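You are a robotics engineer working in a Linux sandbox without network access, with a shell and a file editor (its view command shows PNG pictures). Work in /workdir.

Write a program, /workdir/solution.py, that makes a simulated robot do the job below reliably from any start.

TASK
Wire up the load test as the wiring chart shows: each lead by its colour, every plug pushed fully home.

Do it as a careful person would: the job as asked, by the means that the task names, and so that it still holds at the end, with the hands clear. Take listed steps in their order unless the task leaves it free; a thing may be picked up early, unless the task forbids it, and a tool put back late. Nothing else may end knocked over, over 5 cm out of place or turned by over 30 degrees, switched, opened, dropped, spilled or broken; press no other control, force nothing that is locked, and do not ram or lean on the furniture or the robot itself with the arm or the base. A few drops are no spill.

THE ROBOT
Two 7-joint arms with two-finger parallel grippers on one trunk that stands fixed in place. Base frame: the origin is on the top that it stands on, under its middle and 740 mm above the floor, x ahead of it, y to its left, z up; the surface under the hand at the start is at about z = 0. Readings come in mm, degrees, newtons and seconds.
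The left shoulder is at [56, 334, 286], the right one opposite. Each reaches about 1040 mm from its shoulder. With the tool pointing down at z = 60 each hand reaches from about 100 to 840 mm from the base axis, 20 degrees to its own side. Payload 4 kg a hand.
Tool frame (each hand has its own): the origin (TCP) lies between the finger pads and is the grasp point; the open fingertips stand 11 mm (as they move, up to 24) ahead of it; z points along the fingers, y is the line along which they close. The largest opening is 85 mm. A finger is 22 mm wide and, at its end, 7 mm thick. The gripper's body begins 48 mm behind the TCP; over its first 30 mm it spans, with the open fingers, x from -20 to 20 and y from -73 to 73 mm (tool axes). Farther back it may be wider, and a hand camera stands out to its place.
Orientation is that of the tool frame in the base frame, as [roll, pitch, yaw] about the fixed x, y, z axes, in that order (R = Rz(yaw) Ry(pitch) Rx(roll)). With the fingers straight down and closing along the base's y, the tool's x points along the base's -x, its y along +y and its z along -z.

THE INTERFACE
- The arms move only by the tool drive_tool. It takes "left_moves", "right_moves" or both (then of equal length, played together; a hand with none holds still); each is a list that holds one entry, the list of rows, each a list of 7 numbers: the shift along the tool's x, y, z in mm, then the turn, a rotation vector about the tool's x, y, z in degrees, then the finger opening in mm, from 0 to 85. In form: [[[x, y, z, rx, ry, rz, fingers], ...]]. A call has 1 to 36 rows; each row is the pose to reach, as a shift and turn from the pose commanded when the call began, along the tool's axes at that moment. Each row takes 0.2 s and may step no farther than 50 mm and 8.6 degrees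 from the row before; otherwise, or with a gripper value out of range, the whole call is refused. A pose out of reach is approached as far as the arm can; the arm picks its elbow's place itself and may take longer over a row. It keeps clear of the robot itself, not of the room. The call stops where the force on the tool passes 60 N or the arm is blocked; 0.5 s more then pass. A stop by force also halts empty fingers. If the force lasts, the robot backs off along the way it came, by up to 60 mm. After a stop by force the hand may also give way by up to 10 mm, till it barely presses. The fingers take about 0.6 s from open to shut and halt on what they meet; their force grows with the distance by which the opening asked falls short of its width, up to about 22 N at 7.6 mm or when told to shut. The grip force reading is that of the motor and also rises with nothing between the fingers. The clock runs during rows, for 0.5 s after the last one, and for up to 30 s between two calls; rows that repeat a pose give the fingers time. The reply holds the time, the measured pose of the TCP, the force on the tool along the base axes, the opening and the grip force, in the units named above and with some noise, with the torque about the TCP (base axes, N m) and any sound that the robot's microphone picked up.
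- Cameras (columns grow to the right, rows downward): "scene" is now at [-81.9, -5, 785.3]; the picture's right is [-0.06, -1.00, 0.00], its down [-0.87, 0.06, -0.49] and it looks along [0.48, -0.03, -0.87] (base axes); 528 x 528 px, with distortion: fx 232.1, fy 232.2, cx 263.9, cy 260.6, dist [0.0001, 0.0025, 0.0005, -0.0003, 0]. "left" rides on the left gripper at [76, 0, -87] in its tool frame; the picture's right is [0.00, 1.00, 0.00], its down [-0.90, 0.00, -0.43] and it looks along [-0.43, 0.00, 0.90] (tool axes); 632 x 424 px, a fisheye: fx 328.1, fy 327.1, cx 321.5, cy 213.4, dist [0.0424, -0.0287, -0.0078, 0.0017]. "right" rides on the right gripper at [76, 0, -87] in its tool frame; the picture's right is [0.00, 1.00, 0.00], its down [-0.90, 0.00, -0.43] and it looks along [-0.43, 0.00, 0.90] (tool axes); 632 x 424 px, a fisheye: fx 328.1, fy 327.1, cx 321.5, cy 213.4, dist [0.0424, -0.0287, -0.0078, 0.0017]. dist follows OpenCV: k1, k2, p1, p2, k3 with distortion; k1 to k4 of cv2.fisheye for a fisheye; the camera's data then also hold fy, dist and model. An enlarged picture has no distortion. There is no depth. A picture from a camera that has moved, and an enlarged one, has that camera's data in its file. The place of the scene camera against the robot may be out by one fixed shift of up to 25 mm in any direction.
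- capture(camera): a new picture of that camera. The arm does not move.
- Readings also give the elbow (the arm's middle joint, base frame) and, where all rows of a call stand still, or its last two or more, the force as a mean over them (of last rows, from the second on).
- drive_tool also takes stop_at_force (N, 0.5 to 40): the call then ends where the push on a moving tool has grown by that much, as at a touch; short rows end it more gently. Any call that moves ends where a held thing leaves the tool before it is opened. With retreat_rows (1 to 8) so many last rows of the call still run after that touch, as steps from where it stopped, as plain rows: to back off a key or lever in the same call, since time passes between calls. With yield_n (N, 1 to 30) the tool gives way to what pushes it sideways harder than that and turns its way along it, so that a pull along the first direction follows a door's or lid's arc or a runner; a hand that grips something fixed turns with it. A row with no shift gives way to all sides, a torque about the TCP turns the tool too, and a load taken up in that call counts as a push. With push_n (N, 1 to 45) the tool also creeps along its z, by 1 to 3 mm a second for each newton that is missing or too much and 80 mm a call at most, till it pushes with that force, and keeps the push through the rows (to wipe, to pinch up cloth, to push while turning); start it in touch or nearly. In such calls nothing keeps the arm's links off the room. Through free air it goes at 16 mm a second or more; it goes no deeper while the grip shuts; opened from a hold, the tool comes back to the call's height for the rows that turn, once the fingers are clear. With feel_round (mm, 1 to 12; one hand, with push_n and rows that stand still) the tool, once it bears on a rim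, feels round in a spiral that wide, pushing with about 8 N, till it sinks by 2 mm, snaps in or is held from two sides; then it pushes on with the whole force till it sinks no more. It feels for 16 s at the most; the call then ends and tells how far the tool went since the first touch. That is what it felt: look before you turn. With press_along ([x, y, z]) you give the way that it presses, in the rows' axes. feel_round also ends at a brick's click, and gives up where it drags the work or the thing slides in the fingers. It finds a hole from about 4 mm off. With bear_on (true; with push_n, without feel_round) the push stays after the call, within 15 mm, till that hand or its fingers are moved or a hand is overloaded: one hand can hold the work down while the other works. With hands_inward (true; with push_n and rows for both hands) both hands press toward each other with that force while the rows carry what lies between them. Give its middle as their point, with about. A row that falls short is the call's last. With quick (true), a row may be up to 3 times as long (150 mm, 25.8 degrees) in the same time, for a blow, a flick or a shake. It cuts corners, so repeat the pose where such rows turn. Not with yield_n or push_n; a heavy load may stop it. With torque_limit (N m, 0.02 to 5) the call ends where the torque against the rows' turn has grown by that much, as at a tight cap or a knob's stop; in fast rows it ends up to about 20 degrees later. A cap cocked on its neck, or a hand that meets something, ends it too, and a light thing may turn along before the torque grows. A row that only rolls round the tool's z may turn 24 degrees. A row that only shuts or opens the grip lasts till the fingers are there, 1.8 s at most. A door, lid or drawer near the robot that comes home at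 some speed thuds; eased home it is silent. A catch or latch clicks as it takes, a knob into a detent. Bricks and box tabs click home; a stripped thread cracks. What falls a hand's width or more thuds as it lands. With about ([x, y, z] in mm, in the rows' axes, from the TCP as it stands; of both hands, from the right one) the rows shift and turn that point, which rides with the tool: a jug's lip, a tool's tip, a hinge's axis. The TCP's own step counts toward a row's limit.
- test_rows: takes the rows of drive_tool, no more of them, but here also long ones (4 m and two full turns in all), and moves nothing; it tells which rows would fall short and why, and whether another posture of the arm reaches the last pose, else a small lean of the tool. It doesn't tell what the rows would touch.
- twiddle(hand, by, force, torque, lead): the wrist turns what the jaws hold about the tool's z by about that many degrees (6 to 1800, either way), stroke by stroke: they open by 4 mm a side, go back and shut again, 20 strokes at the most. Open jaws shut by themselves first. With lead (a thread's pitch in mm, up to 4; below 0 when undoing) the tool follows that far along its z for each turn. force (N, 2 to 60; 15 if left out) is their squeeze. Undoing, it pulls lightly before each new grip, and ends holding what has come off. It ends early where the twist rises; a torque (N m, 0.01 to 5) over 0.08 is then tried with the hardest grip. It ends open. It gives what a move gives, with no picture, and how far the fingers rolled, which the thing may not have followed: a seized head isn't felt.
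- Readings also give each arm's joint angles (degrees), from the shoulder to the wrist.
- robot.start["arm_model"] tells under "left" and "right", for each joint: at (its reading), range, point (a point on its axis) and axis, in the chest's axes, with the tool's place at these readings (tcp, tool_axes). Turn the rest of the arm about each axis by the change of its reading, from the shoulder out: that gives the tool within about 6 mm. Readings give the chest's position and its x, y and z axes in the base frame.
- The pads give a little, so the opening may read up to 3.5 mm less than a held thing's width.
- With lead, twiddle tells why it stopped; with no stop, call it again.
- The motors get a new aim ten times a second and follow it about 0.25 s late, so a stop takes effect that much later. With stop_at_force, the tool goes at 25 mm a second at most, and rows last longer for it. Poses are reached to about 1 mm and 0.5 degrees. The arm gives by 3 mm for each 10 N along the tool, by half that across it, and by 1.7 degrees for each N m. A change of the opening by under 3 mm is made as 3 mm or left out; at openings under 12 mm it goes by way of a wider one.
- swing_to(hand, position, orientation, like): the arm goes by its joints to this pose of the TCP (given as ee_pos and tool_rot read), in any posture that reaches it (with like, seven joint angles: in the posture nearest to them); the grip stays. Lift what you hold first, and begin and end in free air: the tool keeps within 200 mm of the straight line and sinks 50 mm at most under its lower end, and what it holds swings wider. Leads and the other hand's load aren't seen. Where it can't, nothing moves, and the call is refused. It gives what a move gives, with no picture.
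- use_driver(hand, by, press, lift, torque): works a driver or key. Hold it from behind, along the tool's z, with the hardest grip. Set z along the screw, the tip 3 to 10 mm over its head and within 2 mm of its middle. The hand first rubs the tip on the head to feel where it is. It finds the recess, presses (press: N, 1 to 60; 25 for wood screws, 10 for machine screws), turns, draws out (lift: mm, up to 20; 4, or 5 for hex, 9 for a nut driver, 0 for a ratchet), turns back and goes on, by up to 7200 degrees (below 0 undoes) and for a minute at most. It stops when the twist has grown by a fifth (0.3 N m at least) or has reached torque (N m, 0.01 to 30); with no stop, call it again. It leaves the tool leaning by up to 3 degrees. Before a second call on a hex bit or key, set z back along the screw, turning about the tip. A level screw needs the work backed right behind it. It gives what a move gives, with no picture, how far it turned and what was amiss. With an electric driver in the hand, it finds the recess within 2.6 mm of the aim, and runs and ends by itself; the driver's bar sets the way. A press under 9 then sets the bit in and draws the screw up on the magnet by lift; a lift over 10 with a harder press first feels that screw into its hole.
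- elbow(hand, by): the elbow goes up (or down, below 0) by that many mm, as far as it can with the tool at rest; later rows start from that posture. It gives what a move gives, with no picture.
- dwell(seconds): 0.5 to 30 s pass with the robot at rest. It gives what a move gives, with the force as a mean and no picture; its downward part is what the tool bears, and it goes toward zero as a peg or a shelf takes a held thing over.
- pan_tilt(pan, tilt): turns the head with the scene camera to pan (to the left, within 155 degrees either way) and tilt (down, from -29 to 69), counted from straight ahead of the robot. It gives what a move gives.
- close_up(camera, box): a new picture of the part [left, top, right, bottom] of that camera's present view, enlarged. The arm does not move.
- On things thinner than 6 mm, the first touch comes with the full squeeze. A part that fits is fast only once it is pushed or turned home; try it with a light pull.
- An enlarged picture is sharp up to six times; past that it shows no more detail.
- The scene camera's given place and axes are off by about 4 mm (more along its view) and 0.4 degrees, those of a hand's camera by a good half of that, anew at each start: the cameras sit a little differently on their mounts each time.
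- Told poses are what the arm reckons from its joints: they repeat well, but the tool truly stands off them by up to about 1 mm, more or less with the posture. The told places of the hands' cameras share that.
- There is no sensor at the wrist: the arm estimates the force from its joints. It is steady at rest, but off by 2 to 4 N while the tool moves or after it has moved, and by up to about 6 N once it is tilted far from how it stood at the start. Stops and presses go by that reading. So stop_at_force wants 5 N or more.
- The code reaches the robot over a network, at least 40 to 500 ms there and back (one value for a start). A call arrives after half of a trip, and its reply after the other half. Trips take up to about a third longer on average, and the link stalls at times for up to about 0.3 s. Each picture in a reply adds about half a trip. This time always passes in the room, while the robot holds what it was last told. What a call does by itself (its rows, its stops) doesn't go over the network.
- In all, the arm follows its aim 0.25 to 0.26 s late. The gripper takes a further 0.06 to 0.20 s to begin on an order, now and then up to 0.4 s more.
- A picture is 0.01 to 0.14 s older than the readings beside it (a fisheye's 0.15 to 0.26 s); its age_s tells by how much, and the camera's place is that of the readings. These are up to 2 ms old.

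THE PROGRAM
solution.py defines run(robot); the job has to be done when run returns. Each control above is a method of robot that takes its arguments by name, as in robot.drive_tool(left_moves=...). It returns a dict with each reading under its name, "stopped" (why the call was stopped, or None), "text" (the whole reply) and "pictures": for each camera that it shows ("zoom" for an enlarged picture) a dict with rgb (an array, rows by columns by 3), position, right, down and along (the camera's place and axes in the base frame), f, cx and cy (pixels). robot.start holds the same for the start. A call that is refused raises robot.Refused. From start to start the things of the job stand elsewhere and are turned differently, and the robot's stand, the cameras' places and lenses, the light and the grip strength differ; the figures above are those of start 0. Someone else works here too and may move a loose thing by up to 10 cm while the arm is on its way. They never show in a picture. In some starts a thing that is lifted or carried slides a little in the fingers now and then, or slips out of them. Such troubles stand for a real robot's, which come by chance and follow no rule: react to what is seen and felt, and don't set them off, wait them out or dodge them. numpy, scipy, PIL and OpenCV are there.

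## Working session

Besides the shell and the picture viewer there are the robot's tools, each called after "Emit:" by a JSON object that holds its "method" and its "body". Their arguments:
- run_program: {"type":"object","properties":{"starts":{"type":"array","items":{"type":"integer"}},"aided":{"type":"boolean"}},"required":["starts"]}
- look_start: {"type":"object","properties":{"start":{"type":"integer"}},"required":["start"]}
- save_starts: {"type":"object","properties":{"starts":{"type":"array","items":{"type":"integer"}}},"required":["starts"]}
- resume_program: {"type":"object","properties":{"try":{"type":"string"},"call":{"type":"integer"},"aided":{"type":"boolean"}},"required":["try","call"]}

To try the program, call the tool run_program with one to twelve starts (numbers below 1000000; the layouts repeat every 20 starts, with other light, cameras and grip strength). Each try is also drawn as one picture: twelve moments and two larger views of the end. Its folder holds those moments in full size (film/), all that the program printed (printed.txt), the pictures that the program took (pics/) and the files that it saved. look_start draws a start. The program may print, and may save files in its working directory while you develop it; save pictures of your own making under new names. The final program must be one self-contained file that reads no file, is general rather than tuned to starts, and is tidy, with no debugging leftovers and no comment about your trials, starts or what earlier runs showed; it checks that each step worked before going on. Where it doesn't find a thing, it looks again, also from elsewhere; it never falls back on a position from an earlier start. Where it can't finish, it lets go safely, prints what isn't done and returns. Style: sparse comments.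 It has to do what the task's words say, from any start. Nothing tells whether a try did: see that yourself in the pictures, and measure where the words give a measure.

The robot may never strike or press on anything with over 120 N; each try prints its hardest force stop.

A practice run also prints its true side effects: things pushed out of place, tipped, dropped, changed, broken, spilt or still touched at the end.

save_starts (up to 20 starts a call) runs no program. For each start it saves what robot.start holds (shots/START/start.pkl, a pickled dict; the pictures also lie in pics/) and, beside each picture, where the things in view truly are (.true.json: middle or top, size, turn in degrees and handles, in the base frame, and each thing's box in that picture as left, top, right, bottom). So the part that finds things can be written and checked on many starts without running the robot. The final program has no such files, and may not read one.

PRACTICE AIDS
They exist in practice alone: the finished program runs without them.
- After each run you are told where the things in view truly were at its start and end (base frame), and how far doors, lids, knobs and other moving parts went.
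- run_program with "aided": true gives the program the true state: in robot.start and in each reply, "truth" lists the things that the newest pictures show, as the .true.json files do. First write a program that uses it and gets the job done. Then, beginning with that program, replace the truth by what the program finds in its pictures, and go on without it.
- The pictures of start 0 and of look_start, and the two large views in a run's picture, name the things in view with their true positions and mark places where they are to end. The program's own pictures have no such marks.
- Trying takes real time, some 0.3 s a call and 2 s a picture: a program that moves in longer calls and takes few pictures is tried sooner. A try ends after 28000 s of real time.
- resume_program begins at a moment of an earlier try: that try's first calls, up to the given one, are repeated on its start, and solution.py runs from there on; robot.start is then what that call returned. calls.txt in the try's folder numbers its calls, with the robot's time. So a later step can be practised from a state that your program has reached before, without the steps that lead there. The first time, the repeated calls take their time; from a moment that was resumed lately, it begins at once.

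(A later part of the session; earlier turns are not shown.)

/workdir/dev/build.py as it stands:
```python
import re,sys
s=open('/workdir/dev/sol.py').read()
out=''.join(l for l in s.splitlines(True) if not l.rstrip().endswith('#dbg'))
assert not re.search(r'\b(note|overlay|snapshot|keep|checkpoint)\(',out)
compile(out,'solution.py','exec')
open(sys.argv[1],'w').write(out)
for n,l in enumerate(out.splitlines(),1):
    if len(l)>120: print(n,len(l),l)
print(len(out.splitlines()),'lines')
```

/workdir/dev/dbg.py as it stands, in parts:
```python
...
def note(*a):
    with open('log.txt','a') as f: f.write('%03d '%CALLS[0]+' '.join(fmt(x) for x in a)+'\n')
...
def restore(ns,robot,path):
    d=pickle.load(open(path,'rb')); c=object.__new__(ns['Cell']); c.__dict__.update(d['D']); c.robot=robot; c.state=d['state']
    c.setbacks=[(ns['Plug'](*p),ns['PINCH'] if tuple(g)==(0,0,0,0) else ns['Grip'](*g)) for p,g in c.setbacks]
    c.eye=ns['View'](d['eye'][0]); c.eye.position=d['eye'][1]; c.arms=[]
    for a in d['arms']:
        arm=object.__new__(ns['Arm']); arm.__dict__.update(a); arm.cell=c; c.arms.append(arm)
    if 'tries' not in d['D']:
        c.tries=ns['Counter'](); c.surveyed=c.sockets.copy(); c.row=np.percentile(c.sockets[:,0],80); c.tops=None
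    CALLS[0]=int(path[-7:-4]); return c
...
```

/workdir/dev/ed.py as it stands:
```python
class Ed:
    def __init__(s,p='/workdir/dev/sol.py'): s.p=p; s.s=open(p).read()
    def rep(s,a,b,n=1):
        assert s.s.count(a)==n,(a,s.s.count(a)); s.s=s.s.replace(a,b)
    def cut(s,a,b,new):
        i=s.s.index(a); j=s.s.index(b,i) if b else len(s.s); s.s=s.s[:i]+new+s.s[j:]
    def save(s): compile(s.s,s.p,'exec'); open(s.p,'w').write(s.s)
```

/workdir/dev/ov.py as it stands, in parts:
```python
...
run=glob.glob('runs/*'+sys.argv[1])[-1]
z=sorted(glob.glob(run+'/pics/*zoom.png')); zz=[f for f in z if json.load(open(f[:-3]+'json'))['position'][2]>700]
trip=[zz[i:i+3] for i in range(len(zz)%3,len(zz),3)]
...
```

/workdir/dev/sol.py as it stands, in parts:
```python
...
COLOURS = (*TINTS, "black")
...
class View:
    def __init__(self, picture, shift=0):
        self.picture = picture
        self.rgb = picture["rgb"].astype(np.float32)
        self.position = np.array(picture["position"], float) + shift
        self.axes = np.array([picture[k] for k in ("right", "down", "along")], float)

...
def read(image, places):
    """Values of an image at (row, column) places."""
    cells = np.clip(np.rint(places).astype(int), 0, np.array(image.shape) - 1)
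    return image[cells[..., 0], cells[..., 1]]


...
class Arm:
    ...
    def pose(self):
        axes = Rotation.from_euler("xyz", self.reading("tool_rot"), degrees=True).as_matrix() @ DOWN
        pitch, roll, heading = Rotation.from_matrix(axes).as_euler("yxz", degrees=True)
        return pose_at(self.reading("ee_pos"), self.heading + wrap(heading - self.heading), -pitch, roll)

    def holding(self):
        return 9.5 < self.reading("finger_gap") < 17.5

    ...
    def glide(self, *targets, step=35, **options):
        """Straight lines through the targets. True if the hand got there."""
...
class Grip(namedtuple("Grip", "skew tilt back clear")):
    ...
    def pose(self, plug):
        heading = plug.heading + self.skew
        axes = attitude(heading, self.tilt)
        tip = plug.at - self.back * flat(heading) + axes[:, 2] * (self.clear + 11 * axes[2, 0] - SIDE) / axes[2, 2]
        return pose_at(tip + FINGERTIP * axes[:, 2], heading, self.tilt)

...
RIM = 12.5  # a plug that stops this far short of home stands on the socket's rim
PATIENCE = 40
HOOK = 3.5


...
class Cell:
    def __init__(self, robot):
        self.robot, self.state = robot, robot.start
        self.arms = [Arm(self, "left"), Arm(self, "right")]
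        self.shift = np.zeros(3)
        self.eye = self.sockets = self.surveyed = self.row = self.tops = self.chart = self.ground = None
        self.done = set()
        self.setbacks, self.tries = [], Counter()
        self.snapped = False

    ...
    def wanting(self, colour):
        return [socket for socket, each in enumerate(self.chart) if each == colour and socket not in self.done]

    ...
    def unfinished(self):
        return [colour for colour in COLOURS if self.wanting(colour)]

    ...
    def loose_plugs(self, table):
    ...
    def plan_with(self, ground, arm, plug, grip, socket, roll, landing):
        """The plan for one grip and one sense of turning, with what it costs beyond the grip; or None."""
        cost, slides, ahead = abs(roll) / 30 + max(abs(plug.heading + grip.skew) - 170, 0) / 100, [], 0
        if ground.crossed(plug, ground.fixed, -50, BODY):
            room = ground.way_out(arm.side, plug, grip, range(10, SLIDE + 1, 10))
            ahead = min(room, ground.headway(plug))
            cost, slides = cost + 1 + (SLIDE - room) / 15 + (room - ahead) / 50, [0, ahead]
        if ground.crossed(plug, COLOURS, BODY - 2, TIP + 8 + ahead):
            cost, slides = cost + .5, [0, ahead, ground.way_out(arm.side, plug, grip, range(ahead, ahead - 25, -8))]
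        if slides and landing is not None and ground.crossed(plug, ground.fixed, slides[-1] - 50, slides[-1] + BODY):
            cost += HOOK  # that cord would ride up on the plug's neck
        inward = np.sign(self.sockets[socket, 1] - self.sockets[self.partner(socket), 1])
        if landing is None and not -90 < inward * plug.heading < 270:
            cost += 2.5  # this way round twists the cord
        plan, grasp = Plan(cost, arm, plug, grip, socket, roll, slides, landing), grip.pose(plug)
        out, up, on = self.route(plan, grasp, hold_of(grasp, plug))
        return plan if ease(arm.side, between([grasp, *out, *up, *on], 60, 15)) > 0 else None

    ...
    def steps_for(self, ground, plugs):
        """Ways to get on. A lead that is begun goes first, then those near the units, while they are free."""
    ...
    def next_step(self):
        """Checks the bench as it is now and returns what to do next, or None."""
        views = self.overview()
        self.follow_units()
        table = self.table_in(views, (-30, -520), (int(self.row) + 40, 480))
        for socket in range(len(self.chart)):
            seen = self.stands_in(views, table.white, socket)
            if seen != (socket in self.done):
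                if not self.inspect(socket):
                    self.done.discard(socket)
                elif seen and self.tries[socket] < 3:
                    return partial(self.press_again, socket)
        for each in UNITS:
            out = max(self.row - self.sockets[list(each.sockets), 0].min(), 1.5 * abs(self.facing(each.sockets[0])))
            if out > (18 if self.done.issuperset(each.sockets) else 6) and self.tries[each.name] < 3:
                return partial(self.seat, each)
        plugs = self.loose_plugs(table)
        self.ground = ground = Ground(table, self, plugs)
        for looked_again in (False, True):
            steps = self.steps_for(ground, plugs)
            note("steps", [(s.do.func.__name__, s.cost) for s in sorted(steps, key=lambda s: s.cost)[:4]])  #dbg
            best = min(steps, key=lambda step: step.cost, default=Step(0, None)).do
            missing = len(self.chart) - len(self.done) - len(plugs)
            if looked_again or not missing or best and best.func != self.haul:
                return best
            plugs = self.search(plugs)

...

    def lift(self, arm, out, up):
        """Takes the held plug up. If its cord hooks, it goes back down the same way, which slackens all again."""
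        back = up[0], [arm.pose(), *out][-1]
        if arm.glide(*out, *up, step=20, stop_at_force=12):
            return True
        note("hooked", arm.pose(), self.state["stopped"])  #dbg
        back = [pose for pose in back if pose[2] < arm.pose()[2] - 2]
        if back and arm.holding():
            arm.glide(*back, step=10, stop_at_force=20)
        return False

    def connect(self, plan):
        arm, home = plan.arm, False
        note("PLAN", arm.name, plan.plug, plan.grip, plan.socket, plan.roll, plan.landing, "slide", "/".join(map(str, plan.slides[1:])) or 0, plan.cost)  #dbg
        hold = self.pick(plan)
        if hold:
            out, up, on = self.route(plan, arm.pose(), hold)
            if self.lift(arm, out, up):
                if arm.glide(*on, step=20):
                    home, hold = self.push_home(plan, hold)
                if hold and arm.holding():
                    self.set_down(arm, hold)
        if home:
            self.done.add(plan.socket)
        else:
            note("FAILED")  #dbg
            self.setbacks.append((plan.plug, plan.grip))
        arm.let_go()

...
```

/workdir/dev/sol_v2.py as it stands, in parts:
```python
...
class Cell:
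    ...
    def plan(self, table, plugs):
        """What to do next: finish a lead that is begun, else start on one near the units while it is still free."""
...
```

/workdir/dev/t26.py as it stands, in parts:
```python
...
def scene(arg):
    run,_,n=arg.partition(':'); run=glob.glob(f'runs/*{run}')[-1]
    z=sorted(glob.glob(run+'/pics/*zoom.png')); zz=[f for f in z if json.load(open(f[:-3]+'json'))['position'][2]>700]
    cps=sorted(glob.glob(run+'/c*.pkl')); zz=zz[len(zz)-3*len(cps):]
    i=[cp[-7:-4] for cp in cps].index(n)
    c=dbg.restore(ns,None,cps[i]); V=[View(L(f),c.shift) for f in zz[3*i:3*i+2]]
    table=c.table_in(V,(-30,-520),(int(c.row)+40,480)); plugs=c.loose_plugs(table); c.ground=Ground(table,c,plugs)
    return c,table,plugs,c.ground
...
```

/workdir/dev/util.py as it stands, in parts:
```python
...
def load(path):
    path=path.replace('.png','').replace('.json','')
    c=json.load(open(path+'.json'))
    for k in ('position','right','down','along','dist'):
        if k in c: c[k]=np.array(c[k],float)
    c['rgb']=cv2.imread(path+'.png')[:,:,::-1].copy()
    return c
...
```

View /workdir/dev/v.jpg

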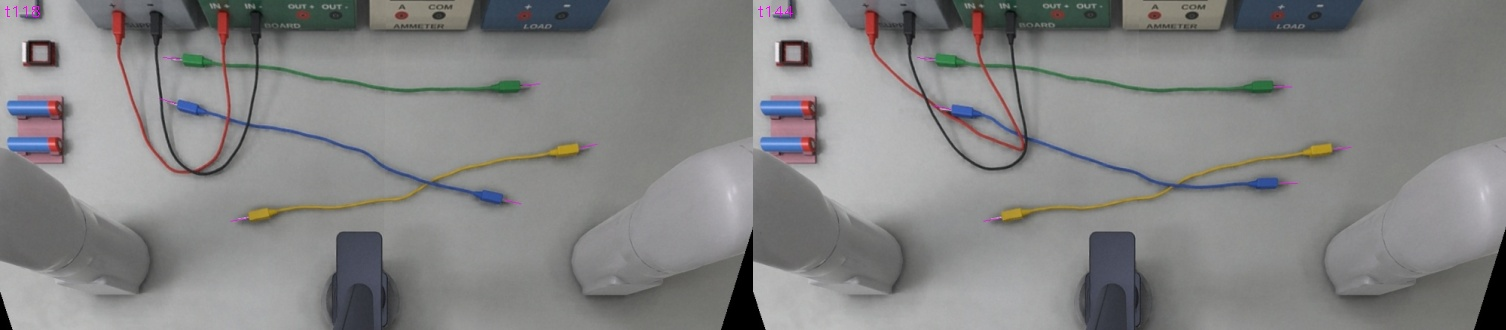

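```bash
cd /workdir && python3 - <<'E'
import sys,glob,json,cv2,numpy as np
run='runs/045_start280'
z=sorted(glob.glob(run+'/pics/*zoom.png')); zz=[f for f in z if json.load(open(f[:-3]+'json'))['position'][2]>700]
trip=[zz[i:i+3] for i in range(len(zz)%3,len(zz),3)]
ims=[]
for k,t in list(enumerate(trip))[12:32]:
    im=cv2.imread(t[2]); h=im.shape[0]; im=cv2.resize(im[int(h*.38):],(440,272),interpolation=cv2.INTER_AREA); cv2.putText(im,'%d %s'%(k,t[2][-12:-9]),(4,16),0,.6,(255,0,255),2); ims.append(im)
cv2.imwrite('dev/v.jpg',np.vstack([np.hstack(ims[i:i+4]) for i in range(0,len(ims),4)]))
E
```

```text
(no output)
```

View /workdir/dev/v.jpg

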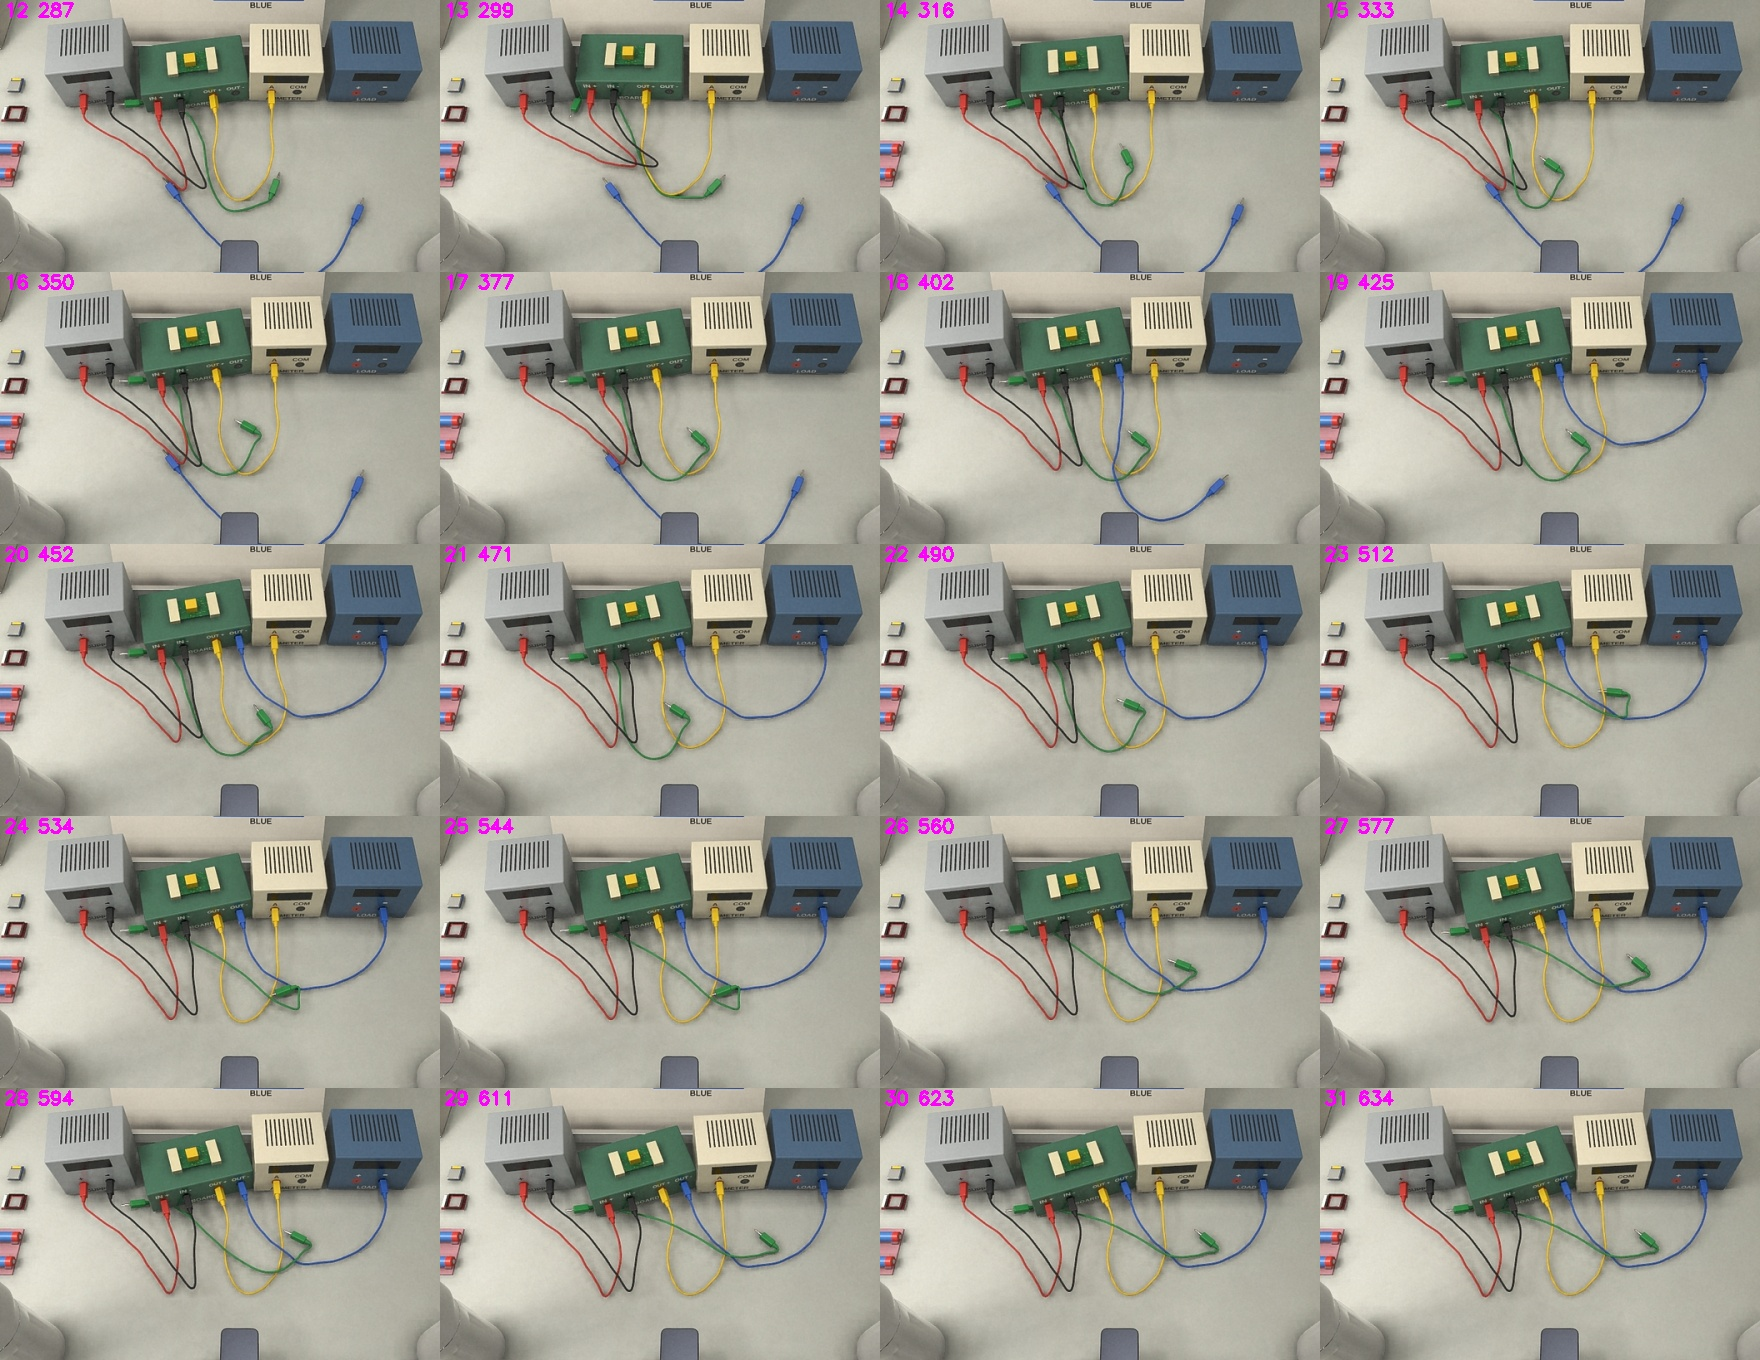

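```bash
cd /workdir && python3 - <<'E'
import sys; sys.path.insert(0,'dev')
from ed import Ed
e=Ed()
e.rep("PATIENCE = 40\nHOOK = 3.5\n","PATIENCE = 40\nSNAGS = 4  # a lead that has hooked so often is left alone, as it would drag a unit\n")
e.rep("cost += HOOK  #","cost += 3.5  #")
e.rep("self.setbacks, self.tries = [], Counter()","self.setbacks, self.snags, self.tries = [], [], Counter()")
e.rep("return [colour for colour in COLOURS if self.wanting(colour)]","return [colour for colour in COLOURS if self.wanting(colour) and self.snags.count(colour) < SNAGS]")
e.rep("else 6) and self.tries[each.name] < 3:","else 6) and self.tries[each.name] < 3 + len(self.snags):")
e.rep("def lift(self, arm, out, up):","def lift(self, arm, colour, out, up):")
e.rep("if self.lift(arm, out, up):","if self.lift(arm, plan.plug.colour, out, up):")
e.rep('''        if back and arm.holding():
            arm.glide(*back, step=10, stop_at_force=20)
''','''        if back and arm.holding():
            self.snags.append(colour)
            arm.glide(*back, step=10, stop_at_force=20)
''')
e.rep('''                note("hooked", arm.pose(), self.state["stopped"])  #dbg
                arm.glide(np.r_[''','''                note("hooked", arm.pose(), self.state["stopped"])  #dbg
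                self.snags.append(spot.colour)
                arm.glide(np.r_[''')
e.save()
s=open('dev/dbg.py').read()
if 'snags' not in s:
    s=s.replace("    if 'tries' not in d['D']:","    c.snags=d['D'].get('snags',[])\n    if 'tries' not in d['D']:"); open('dev/dbg.py','w').write(s)
E
cp dev/sol.py dev/sol_v10.py; python3 dev/build.py dev/final_v10.py; python3 dev/lint.py dev/final_v10.py | grep -v "undefined top"; diff dev/final_v9.py dev/final_v10.py; cp dev/final_v10.py solution.py
cat > dev/t35.py <<'E'
import sys; sys.path.insert(0,'dev'); from t26 import *
for a in ('044_start260:115','044_start268:237','029_start197:263','019_start114:252'):
    try: c,table,plugs,g=scene(a)
    except Exception as ex: print(a,ex); continue
    for s in sorted(c.steps_for(g,plugs),key=lambda s:s.cost)[:3]:
        p=s.do.args[0]
        print(a,s.do.func.__name__,'%.1f'%s.cost,(p.plug.colour,p.plug.at[:2],p.slides) if hasattr(p,'plug') else s.do.args[1])
    c.snags=[k for k in COLOURS]*4; print('given up',c.unfinished(),c.steps_for(g,c.loose_plugs(table)))
E
timeout 300 python3 dev/t35.py
```

```text
1444 lines
709a710
> SNAGS = 4  # a lead that has hooked so often is left alone, as it would drag a unit
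790c791
<         self.setbacks, self.tries = [], Counter()
---
>         self.setbacks, self.snags, self.tries = [], [], Counter()
821c822
<         return [colour for colour in COLOURS if self.wanting(colour)]
---
>         return [colour for colour in COLOURS if self.wanting(colour) and self.snags.count(colour) < SNAGS]
973,974c974,975
<         """The way up from a grasp, and on to the socket. The plug is first slid out from under any cord across
<         it. With a landing place, the whole lead is lifted clear of the others and its free end set down there."""
---
>         """The way over the table out from under any cord, the way up, and the way on to the socket. With a landing
>         place, the whole lead is lifted clear of the others and its free end set down there."""
978,979c979,980
<         up = [moved(grasp, SKIM * Z + run * flat(plan.plug.heading)) for run in plan.slides]
<         up.append(above(raised([grasp, *up][-1], 45), 90))
---
>         out = [moved(grasp, SKIM * Z + run * flat(plan.plug.heading)) for run in plan.slides]
>         up = [above(raised([grasp, *out][-1], 45), 90)]
983c984
<             return up, on
---
>             return out, up, on
986c987
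<         return up + [pose_at((260, y / 2, HANG), 0, 26, lean(y / 2))], [down, above((down + ready) / 2, 310)] + on
---
>         return out, up + [pose_at((260, y / 2, HANG), 0, 26, lean(y / 2))], [down, above((down + ready) / 2, 310)] + on
1008a1010,1011
>         if slides and landing is not None and ground.crossed(plug, ground.fixed, slides[-1] - 50, slides[-1] + BODY):
>             cost += 3.5  # that cord would ride up on the plug's neck
1013,1014c1016,1017
<         up, on = self.route(plan, grasp, hold_of(grasp, plug))
<         return plan if ease(arm.side, between([grasp, *up, *on], 60, 15)) > 0 else None
---
>         out, up, on = self.route(plan, grasp, hold_of(grasp, plug))
>         return plan if ease(arm.side, between([grasp, *out, *up, *on], 60, 15)) > 0 else None
1176c1179
<             if out > (18 if self.done.issuperset(each.sockets) else 6) and self.tries[each.name] < 3:
---
>             if out > (18 if self.done.issuperset(each.sockets) else 6) and self.tries[each.name] < 3 + len(self.snags):
1316a1320,1330
>     def lift(self, arm, colour, out, up):
>         """Takes the held plug up. If its cord hooks, it goes back down the same way, which slackens all again."""
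>         back = up[0], [arm.pose(), *out][-1]
>         if arm.glide(*out, *up, step=20, stop_at_force=12):
>             return True
>         back = [pose for pose in back if pose[2] < arm.pose()[2] - 2]
>         if back and arm.holding():
>             self.snags.append(colour)
>             arm.glide(*back, step=10, stop_at_force=20)
>         return False
> 
1321,1325c1335,1340
<             up, on = self.route(plan, arm.pose(), hold)
<             if arm.glide(*up, step=20, stop_at_force=12) and arm.glide(*on, step=20):
<                 home, hold = self.push_home(plan, hold)
<             if hold and arm.holding():
<                 self.set_down(arm, hold)
---
>             out, up, on = self.route(plan, arm.pose(), hold)
>             if self.lift(arm, plan.plug.colour, out, up):
>                 if arm.glide(*on, step=20):
>                     home, hold = self.push_home(plan, hold)
>                 if hold and arm.holding():
>                     self.set_down(arm, hold)
1385a1401
>                 self.snags.append(spot.colour)
044_start260:115 connect 2.6 ('yellow', array([ 208., -273.]), [])
044_start260:115 connect 3.7 ('blue', array([ 146., -172.]), [])
044_start260:115 connect 3.8 ('yellow', array([ 208., -273.]), [])
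given up [] []
044_start268:237 haul 4.6 Plug(colour='black', at=array([138., 203.,   6.]), heading=np.float64(90.0), score=0)
044_start268:237 connect 6.1 ('black', array([ 163., -142.]), [0, 0, -24])
044_start268:237 connect 8.1 ('black', array([ 163., -142.]), [0, 0, -24])
given up [] []
029_start197:263 haul 5.2 Plug(colour='black', at=array([157., 196.,   6.]), heading=np.float64(90.0), score=0)
029_start197:263 connect 8.1 ('black', array([156., 229.]), [0, 0, -24])
029_start197:263 connect 8.1 ('black', array([156., 229.]), [0, 0, -24])
given up [] []
019_start114:252 connect 5.5 ('yellow', array([ 198., -335.]), [0, 80])
019_start114:252 connect 5.6 ('yellow', array([ 198., -335.]), [0, 80])
019_start114:252 haul 6.0 Plug(colour='yellow', at=array([ 198., -335.,    6.]), heading=276.0, score=np.float32(0.9783197))
given up [] []
```

Emit:
{"method": "run_program", "body": {"starts": [300,320,308,297,294,289,281,282,284,286,295,296]}}

```text
start 300: the program ran to its end; ended at 729 s after 276 calls; force stops 0; side effects: none; picture: runs/050_start300/film.png
truly, at the start (base frame, mm): red test lead middle [301.0, 82.0, 3.0]; red plug middle [312.0, 297.0, 6.0], turned 144.0 degrees; red plug middle [299.0, -133.0, 6.0], turned -93.0 degrees; black test lead middle [175.0, 86.0, 3.0]; black plug middle [144.0, 297.0, 6.0], turned -158.0 degrees; black plug middle [229.0, -122.0, 6.0], turned -49.0 degrees; yellow test lead middle [161.0, -71.0, 2.0]; yellow plug middle [119.0, 138.0, 6.0], turned -148.0 degrees; yellow plug middle [207.0, -279.0, 6.0], turned -84.0 degrees; green test lead middle [310.0, 12.0, 2.0]; green plug middle [326.0, 226.0, 6.0], turned 62.0 degrees; green plug middle [291.0, -201.0, 6.0], turned -161.0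 degrees; blue test lead middle [207.0, 27.0, 3.0]; blue plug middle [264.0, 233.0, 6.0], turned 45.0 degrees; blue plug middle [143.0, -178.0, 6.0], turned -108.0 degrees; bench ammeter middle [423.0, -77.0, 50.0], turned -90.0 degrees
truly, at the end (base frame, mm): red test lead middle [284.0, 286.0, 19.0]; red plug middle [358.0, 175.0, 36.0], turned -35.0 degrees; red plug middle [358.0, 310.0, 36.0], turned -90.0 degrees; black test lead middle [245.0, 194.0, 16.0]; black plug middle [358.0, 133.0, 36.0], turned 3.0 degrees; black plug middle [357.0, 262.0, 36.0], turned 86.0 degrees; yellow test lead middle [247.0, 18.0, 13.0]; yellow plug middle [358.0, -53.0, 36.0], turned -29.0 degrees; yellow plug middle [358.0, 73.0, 36.0], turned 115.0 degrees; green test lead middle [246.0, -166.0, 15.0]; green plug middle [358.0, -101.0, 36.0], turned 24.0 degrees; green plug middle [357.0, -211.0, 36.0], turned 90.0 degrees; blue test lead middle [274.0, -113.0, 16.0]; blue plug middle [358.0, -259.0, 36.0], turned -45.0 degrees; blue plug middle [358.0, 31.0, 36.0], turned 140.0 degrees; bench supply middle [423.0, 285.0, 58.0], turned -90.0 degrees
All ten plugs are home.

start 320: the program ran to its end; ended at 844 s after 280 calls; force stops 0; side effects: none; picture: runs/050_start320/film.png
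truly, at the start (base frame, mm): red test lead middle [301.0, 82.0, 3.0]; red plug middle [312.0, 297.0, 6.0], turned 144.0 degrees; red plug middle [299.0, -133.0, 6.0], turned -93.0 degrees; black test lead middle [175.0, 86.0, 3.0]; black plug middle [144.0, 297.0, 6.0], turned -158.0 degrees; black plug middle [229.0, -122.0, 6.0], turned -49.0 degrees; yellow test lead middle [161.0, -71.0, 2.0]; yellow plug middle [119.0, 138.0, 6.0], turned -148.0 degrees; yellow plug middle [207.0, -279.0, 6.0], turned -84.0 degrees; green test lead middle [310.0, 12.0, 2.0]; green plug middle [326.0, 226.0, 6.0], turned 62.0 degrees; green plug middle [291.0, -201.0, 6.0], turned -161.0 degrees; blue test lead middle [207.0, 27.0, 3.0]; blue plug middle [264.0, 233.0, 6.0], turned 45.0 degrees; blue plug middle [143.0, -178.0, 6.0], turned -108.0 degrees; bench ammeter middle [423.0, -77.0, 50.0], turned -90.0 degrees
truly, at the end (base frame, mm): red test lead middle [246.0, 237.0, 17.0]; red plug middle [358.0, 310.0, 36.0], turned 98.0 degrees; red plug middle [358.0, 175.0, 36.0], turned -90.0 degrees; black test lead middle [253.0, 168.0, 20.0]; black plug middle [358.0, 133.0, 36.0], turned 42.0 degrees; black plug middle [357.0, 262.0, 36.0], turned 120.0 degrees; yellow test lead middle [245.0, 17.0, 18.0]; yellow plug middle [358.0, -53.0, 36.0], turned 90.0 degrees; yellow plug middle [358.0, 73.0, 36.0], turned 101.0 degrees; green test lead middle [247.0, -152.0, 14.0]; green plug middle [357.0, -211.0, 36.0], turned -62.0 degrees; green plug middle [358.0, -101.0, 36.0], turned 125.0 degrees; blue test lead middle [273.0, -112.0, 13.0]; blue plug middle [358.0, 31.0, 36.0], turned -83.0 degrees; blue plug middle [357.0, -259.0, 36.0], turned 110.0 degrees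; bench supply middle [424.0, 285.0, 58.0], turned -90.0 degrees
All ten plugs are home.

start 308: the program ran to its end; ended at 736 s after 283 calls; force stops 0; side effects: none; picture: runs/050_start308/film.png
truly, at the start (base frame, mm): red test lead middle [235.0, 158.0, 3.0]; red plug middle [223.0, 373.0, 6.0], turned 60.0 degrees; red plug middle [244.0, -57.0, 6.0], turned -81.0 degrees; black test lead middle [126.0, 115.0, 3.0]; black plug middle [125.0, 330.0, 6.0], turned 154.0 degrees; black plug middle [140.0, -99.0, 6.0], turned -54.0 degrees; yellow test lead middle [121.0, -25.0, 2.0]; yellow plug middle [145.0, 188.0, 6.0], turned 133.0 degrees; yellow plug middle [93.0, -238.0, 6.0], turned -162.0 degrees; green test lead middle [268.0, -1.0, 2.0]; green plug middle [259.0, 213.0, 6.0], turned 66.0 degrees; green plug middle [281.0, -216.0, 6.0], turned 94.0 degrees; blue test lead middle [239.0, 80.0, 2.0]; blue plug middle [257.0, 292.0, 6.0], turned -69.0 degrees; blue plug middle [223.0, -134.0, 6.0], turned -67.0 degrees; bench supply middle [373.0, 335.0, 58.0], turned -90.0 degrees
truly, at the end (base frame, mm): red test lead middle [200.0, 301.0, 25.0]; red plug middle [308.0, 225.0, 36.0], turned -67.0 degrees; red plug middle [307.0, 360.0, 36.0], turned -89.0 degrees; black test lead middle [203.0, 270.0, 24.0]; black plug middle [307.0, 312.0, 36.0], turned -51.0 degrees; black plug middle [308.0, 183.0, 36.0], turned -91.0 degrees; yellow test lead middle [200.0, 49.0, 14.0]; yellow plug middle [308.0, 123.0, 36.0], turned 89.0 degrees; yellow plug middle [308.0, -3.0, 36.0], turned 101.0 degrees; green test lead middle [195.0, -101.0, 17.0]; green plug middle [307.0, -161.0, 36.0], turned 81.0 degrees; green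 plug middle [308.0, -51.0, 36.0], turned -87.0 degrees; blue test lead middle [226.0, -67.0, 14.0]; blue plug middle [308.0, 81.0, 36.0], turned 44.0 degrees; blue plug middle [308.0, -209.0, 36.0], turned 91.0 degrees; bench supply middle [373.0, 335.0, 58.0], turned -90.0 degrees
All ten plugs are home.

start 297: the program ran to its end; ended at 755 s after 291 calls; force stops 0; side effects: none; picture: runs/050_start297/film.png
truly, at the start (base frame, mm): red test lead middle [253.0, 11.0, 2.0]; red plug middle [251.0, 226.0, 6.0], turned 76.0 degrees; red plug middle [254.0, -204.0, 6.0], turned 49.0 degrees; black test lead middle [166.0, 18.0, 3.0]; black plug middle [154.0, 232.0, 6.0], turned 133.0 degrees; black plug middle [177.0, -197.0, 6.0], turned -72.0 degrees; yellow test lead middle [71.0, 47.0, 2.0]; yellow plug middle [9.0, 253.0, 6.0], turned 157.0 degrees; yellow plug middle [133.0, -159.0, 6.0], turned 134.0 degrees; green test lead middle [269.0, -115.0, 2.0]; green plug middle [278.0, 100.0, 6.0], turned 47.0 degrees; green plug middle [260.0, -330.0, 6.0], turned 88.0 degrees; blue test lead middle [174.0, -93.0, 2.0]; blue plug middle [197.0, 119.0, 6.0], turned 177.0 degrees; blue plug middle [135.0, -303.0, 6.0], turned 21.0 degrees; bench ammeter middle [373.0, -127.0, 50.0], turned -90.0 degrees
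truly, at the end (base frame, mm): red test lead middle [196.0, 188.0, 16.0]; red plug middle [308.0, 259.0, 36.0], turned 15.0 degrees; red plug middle [308.0, 125.0, 36.0], turned -90.0 degrees; black test lead middle [196.0, 140.0, 18.0]; black plug middle [308.0, 211.0, 36.0], turned -161.0 degrees; black plug middle [308.0, 83.0, 36.0], turned -128.0 degrees; yellow test lead middle [196.0, -39.0, 15.0]; yellow plug middle [308.0, -103.0, 36.0], turned 90.0 degrees; yellow plug middle [308.0, 23.0, 36.0], turned -112.0 degrees; green test lead middle [196.0, -206.0, 14.0]; green plug middle [308.0, -151.0, 36.0], turned 41.0 degrees; green plug middle [307.0, -261.0, 36.0], turned 92.0 degrees; blue test lead middle [225.0, -156.0, 22.0]; blue plug middle [308.0, -19.0, 36.0], turned 91.0 degrees; blue plug middle [308.0, -309.0, 36.0], turned -149.0 degrees
All ten plugs are home.

start 294: the program ran to its end; ended at 795 s after 283 calls; force stops 0; side effects: none; picture: runs/050_start294/film.png
truly, at the start (base frame, mm): red test lead middle [292.0, -21.0, 3.0]; red plug middle [316.0, 192.0, 6.0], turned 127.0 degrees; red plug middle [255.0, -233.0, 6.0], turned -103.0 degrees; black test lead middle [178.0, -3.0, 2.0]; black plug middle [183.0, 212.0, 6.0], turned 149.0 degrees; black plug middle [173.0, -217.0, 6.0], turned 57.0 degrees; yellow test lead middle [181.0, -127.0, 3.0]; yellow plug middle [161.0, 86.0, 6.0], turned 147.0 degrees; yellow plug middle [200.0, -341.0, 6.0], turned -5.0 degrees; green test lead middle [336.0, -135.0, 2.0]; green plug middle [339.0, 80.0, 6.0], turned 49.0 degrees; green plug middle [334.0, -350.0, 6.0], turned 89.0 degrees; blue test lead middle [274.0, -196.0, 2.0]; blue plug middle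 [256.0, 16.0, 6.0], turned -129.0 degrees; blue plug middle [296.0, -409.0, 6.0], turned -132.0 degrees; dummy load middle [423.0, -335.0, 55.0], turned -90.0 degrees
truly, at the end (base frame, mm): red test lead middle [247.0, 131.0, 16.0]; red plug middle [358.0, 75.0, 36.0], turned 81.0 degrees; red plug middle [357.0, 209.0, 36.0], turned 90.0 degrees; black test lead middle [246.0, 105.0, 16.0]; black plug middle [357.0, 161.0, 36.0], turned 88.0 degrees; black plug middle [358.0, 33.0, 36.0], turned -90.0 degrees; yellow test lead middle [245.0, -87.0, 16.0]; yellow plug middle [358.0, -27.0, 36.0], turned 80.0 degrees; yellow plug middle [357.0, -154.0, 36.0], turned 72.0 degrees; green test lead middle [245.0, -254.0, 14.0]; green plug middle [358.0, -202.0, 36.0], turned 19.0 degrees; green plug middle [358.0, -312.0, 36.0], turned 152.0 degrees; blue test lead middle [273.0, -212.0, 20.0]; blue plug middle [358.0, -359.0, 36.0], turned 90.0 degrees; blue plug middle [358.0, -69.0, 36.0], turned 95.0 degrees; dummy load middle [424.0, -335.0, 55.0], turned -90.0 degrees
All ten plugs are home.

start 289: the program ran to its end; ended at 1002 s after 374 calls; force stops 0; side effects: none; picture: runs/050_start289/film.png
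truly, at the start (base frame, mm): red test lead middle [251.0, 77.0, 2.0]; red plug middle [256.0, 292.0, 6.0], turned 74.0 degrees; red plug middle [245.0, -138.0, 6.0], turned 48.0 degrees; black test lead middle [147.0, 28.0, 2.0]; black plug middle [143.0, 242.0, 6.0], turned -159.0 degrees; black plug middle [152.0, -187.0, 6.0], turned 44.0 degrees; yellow test lead middle [136.0, 50.0, 3.0]; yellow plug middle [184.0, 257.0, 6.0], turned 154.0 degrees; yellow plug middle [107.0, -157.0, 6.0], turned -146.0 degrees; green test lead middle [271.0, -68.0, 2.0]; green plug middle [273.0, 147.0, 6.0], turned 49.0 degrees; green plug middle [269.0, -283.0, 6.0], turned 90.0 degrees; blue test lead middle [189.0, -79.0, 2.0]; blue plug middle [191.0, 136.0, 6.0], turned 161.0 degrees; blue plug middle [186.0, -294.0, 6.0], turned 33.0 degrees; dummy load middle [354.0, -288.0, 55.0], turned -87.0 degrees
truly, at the end (base frame, mm): red test lead middle [196.0, 189.0, 14.0]; red plug middle [308.0, 259.0, 36.0], turned -58.0 degrees; red plug middle [308.0, 125.0, 36.0], turned 120.0 degrees; black test lead middle [199.0, 140.0, 16.0]; black plug middle [308.0, 211.0, 36.0], turned -80.0 degrees; black plug middle [308.0, 83.0, 36.0], turned 102.0 degrees; yellow test lead middle [196.0, -40.0, 16.0]; yellow plug middle [308.0, 23.0, 36.0], turned 62.0 degrees; yellow plug middle [307.0, -103.0, 36.0], turned 91.0 degrees; green test lead middle [195.0, -210.0, 15.0]; green plug middle [307.0, -151.0, 36.0], turned 71.0 degrees; green plug middle [308.0, -263.0, 36.0], turned 114.0 degrees; blue test lead middle [226.0, -165.0, 14.0]; blue plug middle [308.0, -311.0, 36.0], turned 68.0 degrees; blue plug middle [308.0, -19.0, 36.0], turned 101.0 degrees
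All ten plugs are home.

start 281: the program ran to its end; ended at 869 s after 308 calls; force stops 0; side effects: none; picture: runs/050_start281/film.png
truly, at the start (base frame, mm): red test lead middle [336.0, 74.0, 2.0]; red plug middle [338.0, 289.0, 6.0], turned 75.0 degrees; red plug middle [333.0, -141.0, 6.0], turned 49.0 degrees; black test lead middle [245.0, 101.0, 2.0]; black plug middle [262.0, 315.0, 6.0], turned 120.0 degrees; black plug middle [232.0, -114.0, 6.0], turned 64.0 degrees; yellow test lead middle [165.0, 15.0, 2.0]; yellow plug middle [148.0, 229.0, 6.0], turned 144.0 degrees; yellow plug middle [183.0, -199.0, 6.0], turned 122.0 degrees; green test lead middle [302.0, 3.0, 3.0]; green plug middle [315.0, 218.0, 6.0], turned 77.0 degrees; green plug middle [298.0, -211.0, 6.0], turned 85.0 degrees; blue test lead middle [301.0, -82.0, 2.0]; blue plug middle [259.0, 128.0, 6.0], turned -94.0 degrees; blue plug middle [338.0, -294.0, 6.0], turned -41.0 degrees; bench supply middle [423.0, 285.0, 58.0], turned -90.0 degrees
truly, at the end (base frame, mm): red test lead middle [255.0, 213.0, 17.0]; red plug middle [358.0, 310.0, 36.0], turned 82.0 degrees; red plug middle [358.0, 175.0, 36.0], turned -100.0 degrees; black test lead middle [261.0, 195.0, 20.0]; black plug middle [357.0, 262.0, 36.0], turned -91.0 degrees; black plug middle [358.0, 133.0, 36.0], turned -90.0 degrees; yellow test lead middle [246.0, 18.0, 16.0]; yellow plug middle [358.0, 73.0, 36.0], turned 61.0 degrees; yellow plug middle [358.0, -53.0, 36.0], turned 107.0 degrees; green test lead middle [245.0, -151.0, 17.0]; green plug middle [357.0, -211.0, 36.0], turned 36.0 degrees; green plug middle [358.0, -101.0, 36.0], turned 68.0 degrees; blue test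 lead middle [275.0, -112.0, 15.0]; blue plug middle [358.0, -259.0, 36.0], turned -18.0 degrees; blue plug middle [358.0, 31.0, 36.0], turned 103.0 degrees; bench supply middle [423.0, 285.0, 58.0], turned -90.0 degrees
All ten plugs are home.

start 282: the program ran to its end; ended at 862 s after 301 calls; force stops 0; side effects: none; picture: runs/050_start282/film.png
truly, at the start (base frame, mm): red test lead middle [289.0, 17.0, 2.0]; red plug middle [287.0, 232.0, 6.0], turned 76.0 degrees; red plug middle [290.0, -198.0, 6.0], turned 49.0 degrees; black test lead middle [198.0, 123.0, 2.0]; black plug middle [180.0, 337.0, 6.0], turned 130.0 degrees; black plug middle [216.0, -91.0, 6.0], turned 79.0 degrees; yellow test lead middle [151.0, 50.0, 2.0]; yellow plug middle [152.0, 265.0, 6.0], turned 139.0 degrees; yellow plug middle [149.0, -165.0, 6.0], turned 117.0 degrees; green test lead middle [326.0, -34.0, 2.0]; green plug middle [324.0, 181.0, 6.0], turned 51.0 degrees; green plug middle [330.0, -249.0, 6.0], turned 91.0 degrees; blue test lead middle [250.0, -61.0, 2.0]; blue plug middle [250.0, 154.0, 6.0], turned 114.0 degrees; blue plug middle [248.0, -276.0, 6.0], turned 55.0 degrees; bench supply middle [401.0, 288.0, 58.0], turned -89.0 degrees
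truly, at the end (base frame, mm): red test lead middle [248.0, 237.0, 15.0]; red plug middle [358.0, 175.0, 36.0], turned -81.0 degrees; red plug middle [358.0, 313.0, 36.0], turned -101.0 degrees; black test lead middle [246.0, 206.0, 17.0]; black plug middle [358.0, 133.0, 36.0], turned -46.0 degrees; black plug middle [358.0, 265.0, 36.0], turned 122.0 degrees; yellow test lead middle [246.0, 9.0, 14.0]; yellow plug middle [358.0, 73.0, 36.0], turned -48.0 degrees; yellow plug middle [358.0, -53.0, 36.0], turned -119.0 degrees; green test lead middle [245.0, -159.0, 16.0]; green plug middle [358.0, -101.0, 36.0], turned -90.0 degrees; green plug middle [358.0, -211.0, 36.0], turned 90.0 degrees; blue test lead middle [272.0, -112.0, 23.0]; blue plug middle [358.0, -259.0, 36.0], turned 143.0 degrees; blue plug middle [358.0, 31.0, 36.0], turned -72.0 degrees; bench supply middle [424.0, 289.0, 58.0], turned -90.0 degrees
All ten plugs are home.

start 284: the program ran to its end; ended at 647 s after 258 calls; force stops 0; side effects: none; picture: runs/050_start284/film.png
truly, at the start (base frame, mm): red test lead middle [304.0, 104.0, 3.0]; red plug middle [283.0, 318.0, 6.0], turned 58.0 degrees; red plug middle [347.0, -106.0, 6.0], turned -56.0 degrees; black test lead middle [208.0, 91.0, 2.0]; black plug middle [209.0, 306.0, 6.0], turned 110.0 degrees; black plug middle [202.0, -124.0, 6.0], turned 86.0 degrees; yellow test lead middle [177.0, -30.0, 2.0]; yellow plug middle [166.0, 184.0, 6.0], turned 119.0 degrees; yellow plug middle [168.0, -245.0, 6.0], turned 93.0 degrees; green test lead middle [320.0, 12.0, 2.0]; green plug middle [335.0, 225.0, 6.0], turned 35.0 degrees; green plug middle [301.0, -201.0, 6.0], turned 141.0 degrees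; blue test lead middle [257.0, -90.0, 2.0]; blue plug middle [273.0, 124.0, 6.0], turned 107.0 degrees; blue plug middle [240.0, -305.0, 6.0], turned 50.0 degrees; bench ammeter middle [423.0, -77.0, 50.0], turned -90.0 degrees
truly, at the end (base frame, mm): red test lead middle [248.0, 231.0, 15.0]; red plug middle [358.0, 310.0, 36.0], turned -80.0 degrees; red plug middle [358.0, 175.0, 36.0], turned -90.0 degrees; black test lead middle [245.0, 208.0, 16.0]; black plug middle [358.0, 133.0, 36.0], turned -55.0 degrees; black plug middle [357.0, 262.0, 36.0], turned 136.0 degrees; yellow test lead middle [246.0, 21.0, 18.0]; yellow plug middle [358.0, 73.0, 36.0], turned 57.0 degrees; yellow plug middle [358.0, -53.0, 36.0], turned -90.0 degrees; green test lead middle [247.0, -167.0, 15.0]; green plug middle [358.0, -101.0, 36.0], turned 50.0 degrees; green plug middle [357.0, -212.0, 36.0], turned 91.0 degrees; blue test lead middle [276.0, -114.0, 13.0]; blue plug middle [358.0, 31.0, 36.0], turned 2.0 degrees; blue plug middle [358.0, -259.0, 36.0], turned 169.0 degrees; bench supply middle [423.0, 285.0, 58.0], turned -90.0 degrees
All ten plugs are home.

start 286: the program ran to its end; ended at 870 s after 292 calls; force stops 0; side effects: none; picture: runs/050_start286/film.png
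truly, at the start (base frame, mm): red test lead middle [291.0, 73.0, 2.0]; red plug middle [287.0, 288.0, 6.0], turned 88.0 degrees; red plug middle [297.0, -142.0, 6.0], turned 80.0 degrees; black test lead middle [254.0, -54.0, 2.0]; black plug middle [222.0, 158.0, 6.0], turned 119.0 degrees; black plug middle [285.0, -267.0, 6.0], turned 88.0 degrees; yellow test lead middle [156.0, 42.0, 2.0]; yellow plug middle [195.0, 254.0, 6.0], turned 129.0 degrees; yellow plug middle [118.0, -169.0, 6.0], turned 107.0 degrees; green test lead middle [326.0, -51.0, 2.0]; green plug middle [331.0, 164.0, 6.0], turned 49.0 degrees; green plug middle [322.0, -266.0, 6.0], turned 89.0 degrees; blue test lead middle [281.0, -144.0, 2.0]; blue plug middle [242.0, 68.0, 6.0], turned 111.0 degrees; blue plug middle [326.0, -354.0, 6.0], turned 94.0 degrees; bench supply middle [423.0, 235.0, 58.0], turned -90.0 degrees
truly, at the end (base frame, mm): red test lead middle [246.0, 192.0, 16.0]; red plug middle [358.0, 260.0, 36.0], turned -87.0 degrees; red plug middle [358.0, 125.0, 36.0], turned -90.0 degrees; black test lead middle [244.0, 145.0, 18.0]; black plug middle [358.0, 83.0, 36.0], turned 90.0 degrees; black plug middle [357.0, 212.0, 36.0], turned 105.0 degrees; yellow test lead middle [247.0, -44.0, 15.0]; yellow plug middle [358.0, 23.0, 36.0], turned -10.0 degrees; yellow plug middle [358.0, -103.0, 36.0], turned 93.0 degrees; green test lead middle [246.0, -210.0, 15.0]; green plug middle [358.0, -151.0, 36.0], turned 68.0 degrees; green plug middle [358.0, -261.0, 36.0], turned -100.0 degrees; blue test lead middle [275.0, -164.0, 14.0]; blue plug middle [358.0, -309.0, 36.0], turned 87.0 degrees; blue plug middle [358.0, -19.0, 36.0], turned 97.0 degrees; dummy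 load middle [424.0, -285.0, 55.0], turned -90.0 degrees
All ten plugs are home.

start 295: the program ran to its end; ended at 846 s after 303 calls; force stops 0; side effects: none; picture: runs/050_start295/film.png
truly, at the start (base frame, mm): red test lead middle [242.0, 121.0, 2.0]; red plug middle [254.0, 335.0, 6.0], turned 72.0 degrees; red plug middle [230.0, -94.0, 6.0], turned 46.0 degrees; black test lead middle [186.0, 157.0, 2.0]; black plug middle [207.0, 371.0, 6.0], turned 109.0 degrees; black plug middle [164.0, -57.0, 6.0], turned 69.0 degrees; yellow test lead middle [141.0, -48.0, 3.0]; yellow plug middle [95.0, 162.0, 6.0], turned -76.0 degrees; yellow plug middle [179.0, -260.0, 6.0], turned 131.0 degrees; green test lead middle [252.0, 37.0, 2.0]; green plug middle [263.0, 251.0, 6.0], turned 47.0 degrees; green plug middle [241.0, -178.0, 6.0], turned 87.0 degrees; blue test lead middle [123.0, 140.0, 2.0]; blue plug middle [162.0, 351.0, 6.0], turned -88.0 degrees; blue plug middle [83.0, -71.0, 6.0], turned -59.0 degrees; bench ammeter middle [373.0, -27.0, 50.0], turned -90.0 degrees
truly, at the end (base frame, mm): red test lead middle [198.0, 288.0, 23.0]; red plug middle [308.0, 225.0, 36.0], turned -64.0 degrees; red plug middle [307.0, 360.0, 36.0], turned -91.0 degrees; black test lead middle [195.0, 245.0, 16.0]; black plug middle [308.0, 183.0, 36.0], turned 11.0 degrees; black plug middle [307.0, 312.0, 36.0], turned 155.0 degrees; yellow test lead middle [198.0, 72.0, 15.0]; yellow plug middle [308.0, -3.0, 36.0], turned -84.0 degrees; yellow plug middle [308.0, 123.0, 36.0], turned -91.0 degrees; green test lead middle [196.0, -110.0, 14.0]; green plug middle [308.0, -51.0, 36.0], turned 65.0 degrees; green plug middle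 [308.0, -161.0, 36.0], turned 91.0 degrees; blue test lead middle [223.0, -59.0, 22.0]; blue plug middle [308.0, -209.0, 36.0], turned 90.0 degrees; blue plug middle [308.0, 81.0, 36.0], turned 163.0 degrees; bench supply middle [373.0, 335.0, 58.0], turned -90.0 degrees
All ten plugs are home.

start 296: the program ran to its end; ended at 757 s after 278 calls; force stops 0; side effects: none; picture: runs/050_start296/film.png
truly, at the start (base frame, mm): red test lead middle [291.0, 160.0, 2.0]; red plug middle [329.0, 371.0, 6.0], turned 68.0 degrees; red plug middle [266.0, -54.0, 6.0], turned 68.0 degrees; black test lead middle [175.0, 130.0, 2.0]; black plug middle [228.0, 339.0, 6.0], turned 112.0 degrees; black plug middle [121.0, -78.0, 6.0], turned 60.0 degrees; yellow test lead middle [124.0, 121.0, 2.0]; yellow plug middle [178.0, 329.0, 6.0], turned 125.0 degrees; yellow plug middle [69.0, -87.0, 6.0], turned 103.0 degrees; green test lead middle [295.0, 57.0, 3.0]; green plug middle [245.0, 261.0, 6.0], turned -50.0 degrees; green plug middle [300.0, -157.0, 6.0], turned 104.0 degrees; blue test lead middle [248.0, 23.0, 2.0]; blue plug middle [236.0, 237.0, 6.0], turned 117.0 degrees; blue plug middle [259.0, -192.0, 6.0], turned 55.0 degrees; bench ammeter middle [423.0, -27.0, 50.0], turned -90.0 degrees
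truly, at the end (base frame, mm): red test lead middle [248.0, 286.0, 15.0]; red plug middle [358.0, 225.0, 36.0], turned 38.0 degrees; red plug middle [357.0, 360.0, 36.0], turned -92.0 degrees; black test lead middle [247.0, 244.0, 15.0]; black plug middle [357.0, 312.0, 36.0], turned -61.0 degrees; black plug middle [358.0, 183.0, 36.0], turned -90.0 degrees; yellow test lead middle [246.0, 56.0, 17.0]; yellow plug middle [358.0, -3.0, 36.0], turned 6.0 degrees; yellow plug middle [358.0, 123.0, 36.0], turned -55.0 degrees; green test lead middle [245.0, -112.0, 16.0]; green plug middle [358.0, -51.0, 36.0], turned -24.0 degrees; green plug middle [357.0, -161.0, 36.0], turned 93.0 degrees; blue test lead middle [275.0, -62.0, 21.0]; blue plug middle [358.0, -209.0, 36.0], turned 18.0 degrees; blue plug middle [358.0, 81.0, 36.0], turned 115.0 degrees; bench supply middle [423.0, 335.0, 58.0], turned -90.0 degrees
All ten plugs are home.
```

```bash
cd /workdir && python3 - <<'E'
import glob,json,cv2,numpy as np
ims=[]
for run in sorted(glob.glob('runs/050_*')):
    z=sorted(glob.glob(run+'/pics/*zoom.png')); f=[f for f in z if json.load(open(f[:-3]+'json'))['position'][2]>700][-1]
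    im=cv2.imread(f); h=im.shape[0]; im=cv2.resize(im[int(h*.38):int(h*.9)],(620,322),interpolation=cv2.INTER_AREA); cv2.putText(im,run[-3:],(4,16),0,.6,(255,0,255),2); ims.append(im)
cv2.imwrite('dev/v.jpg',np.vstack([np.hstack(ims[i:i+3]) for i in range(0,12,3)]))
E
```

```text
(no output)
```

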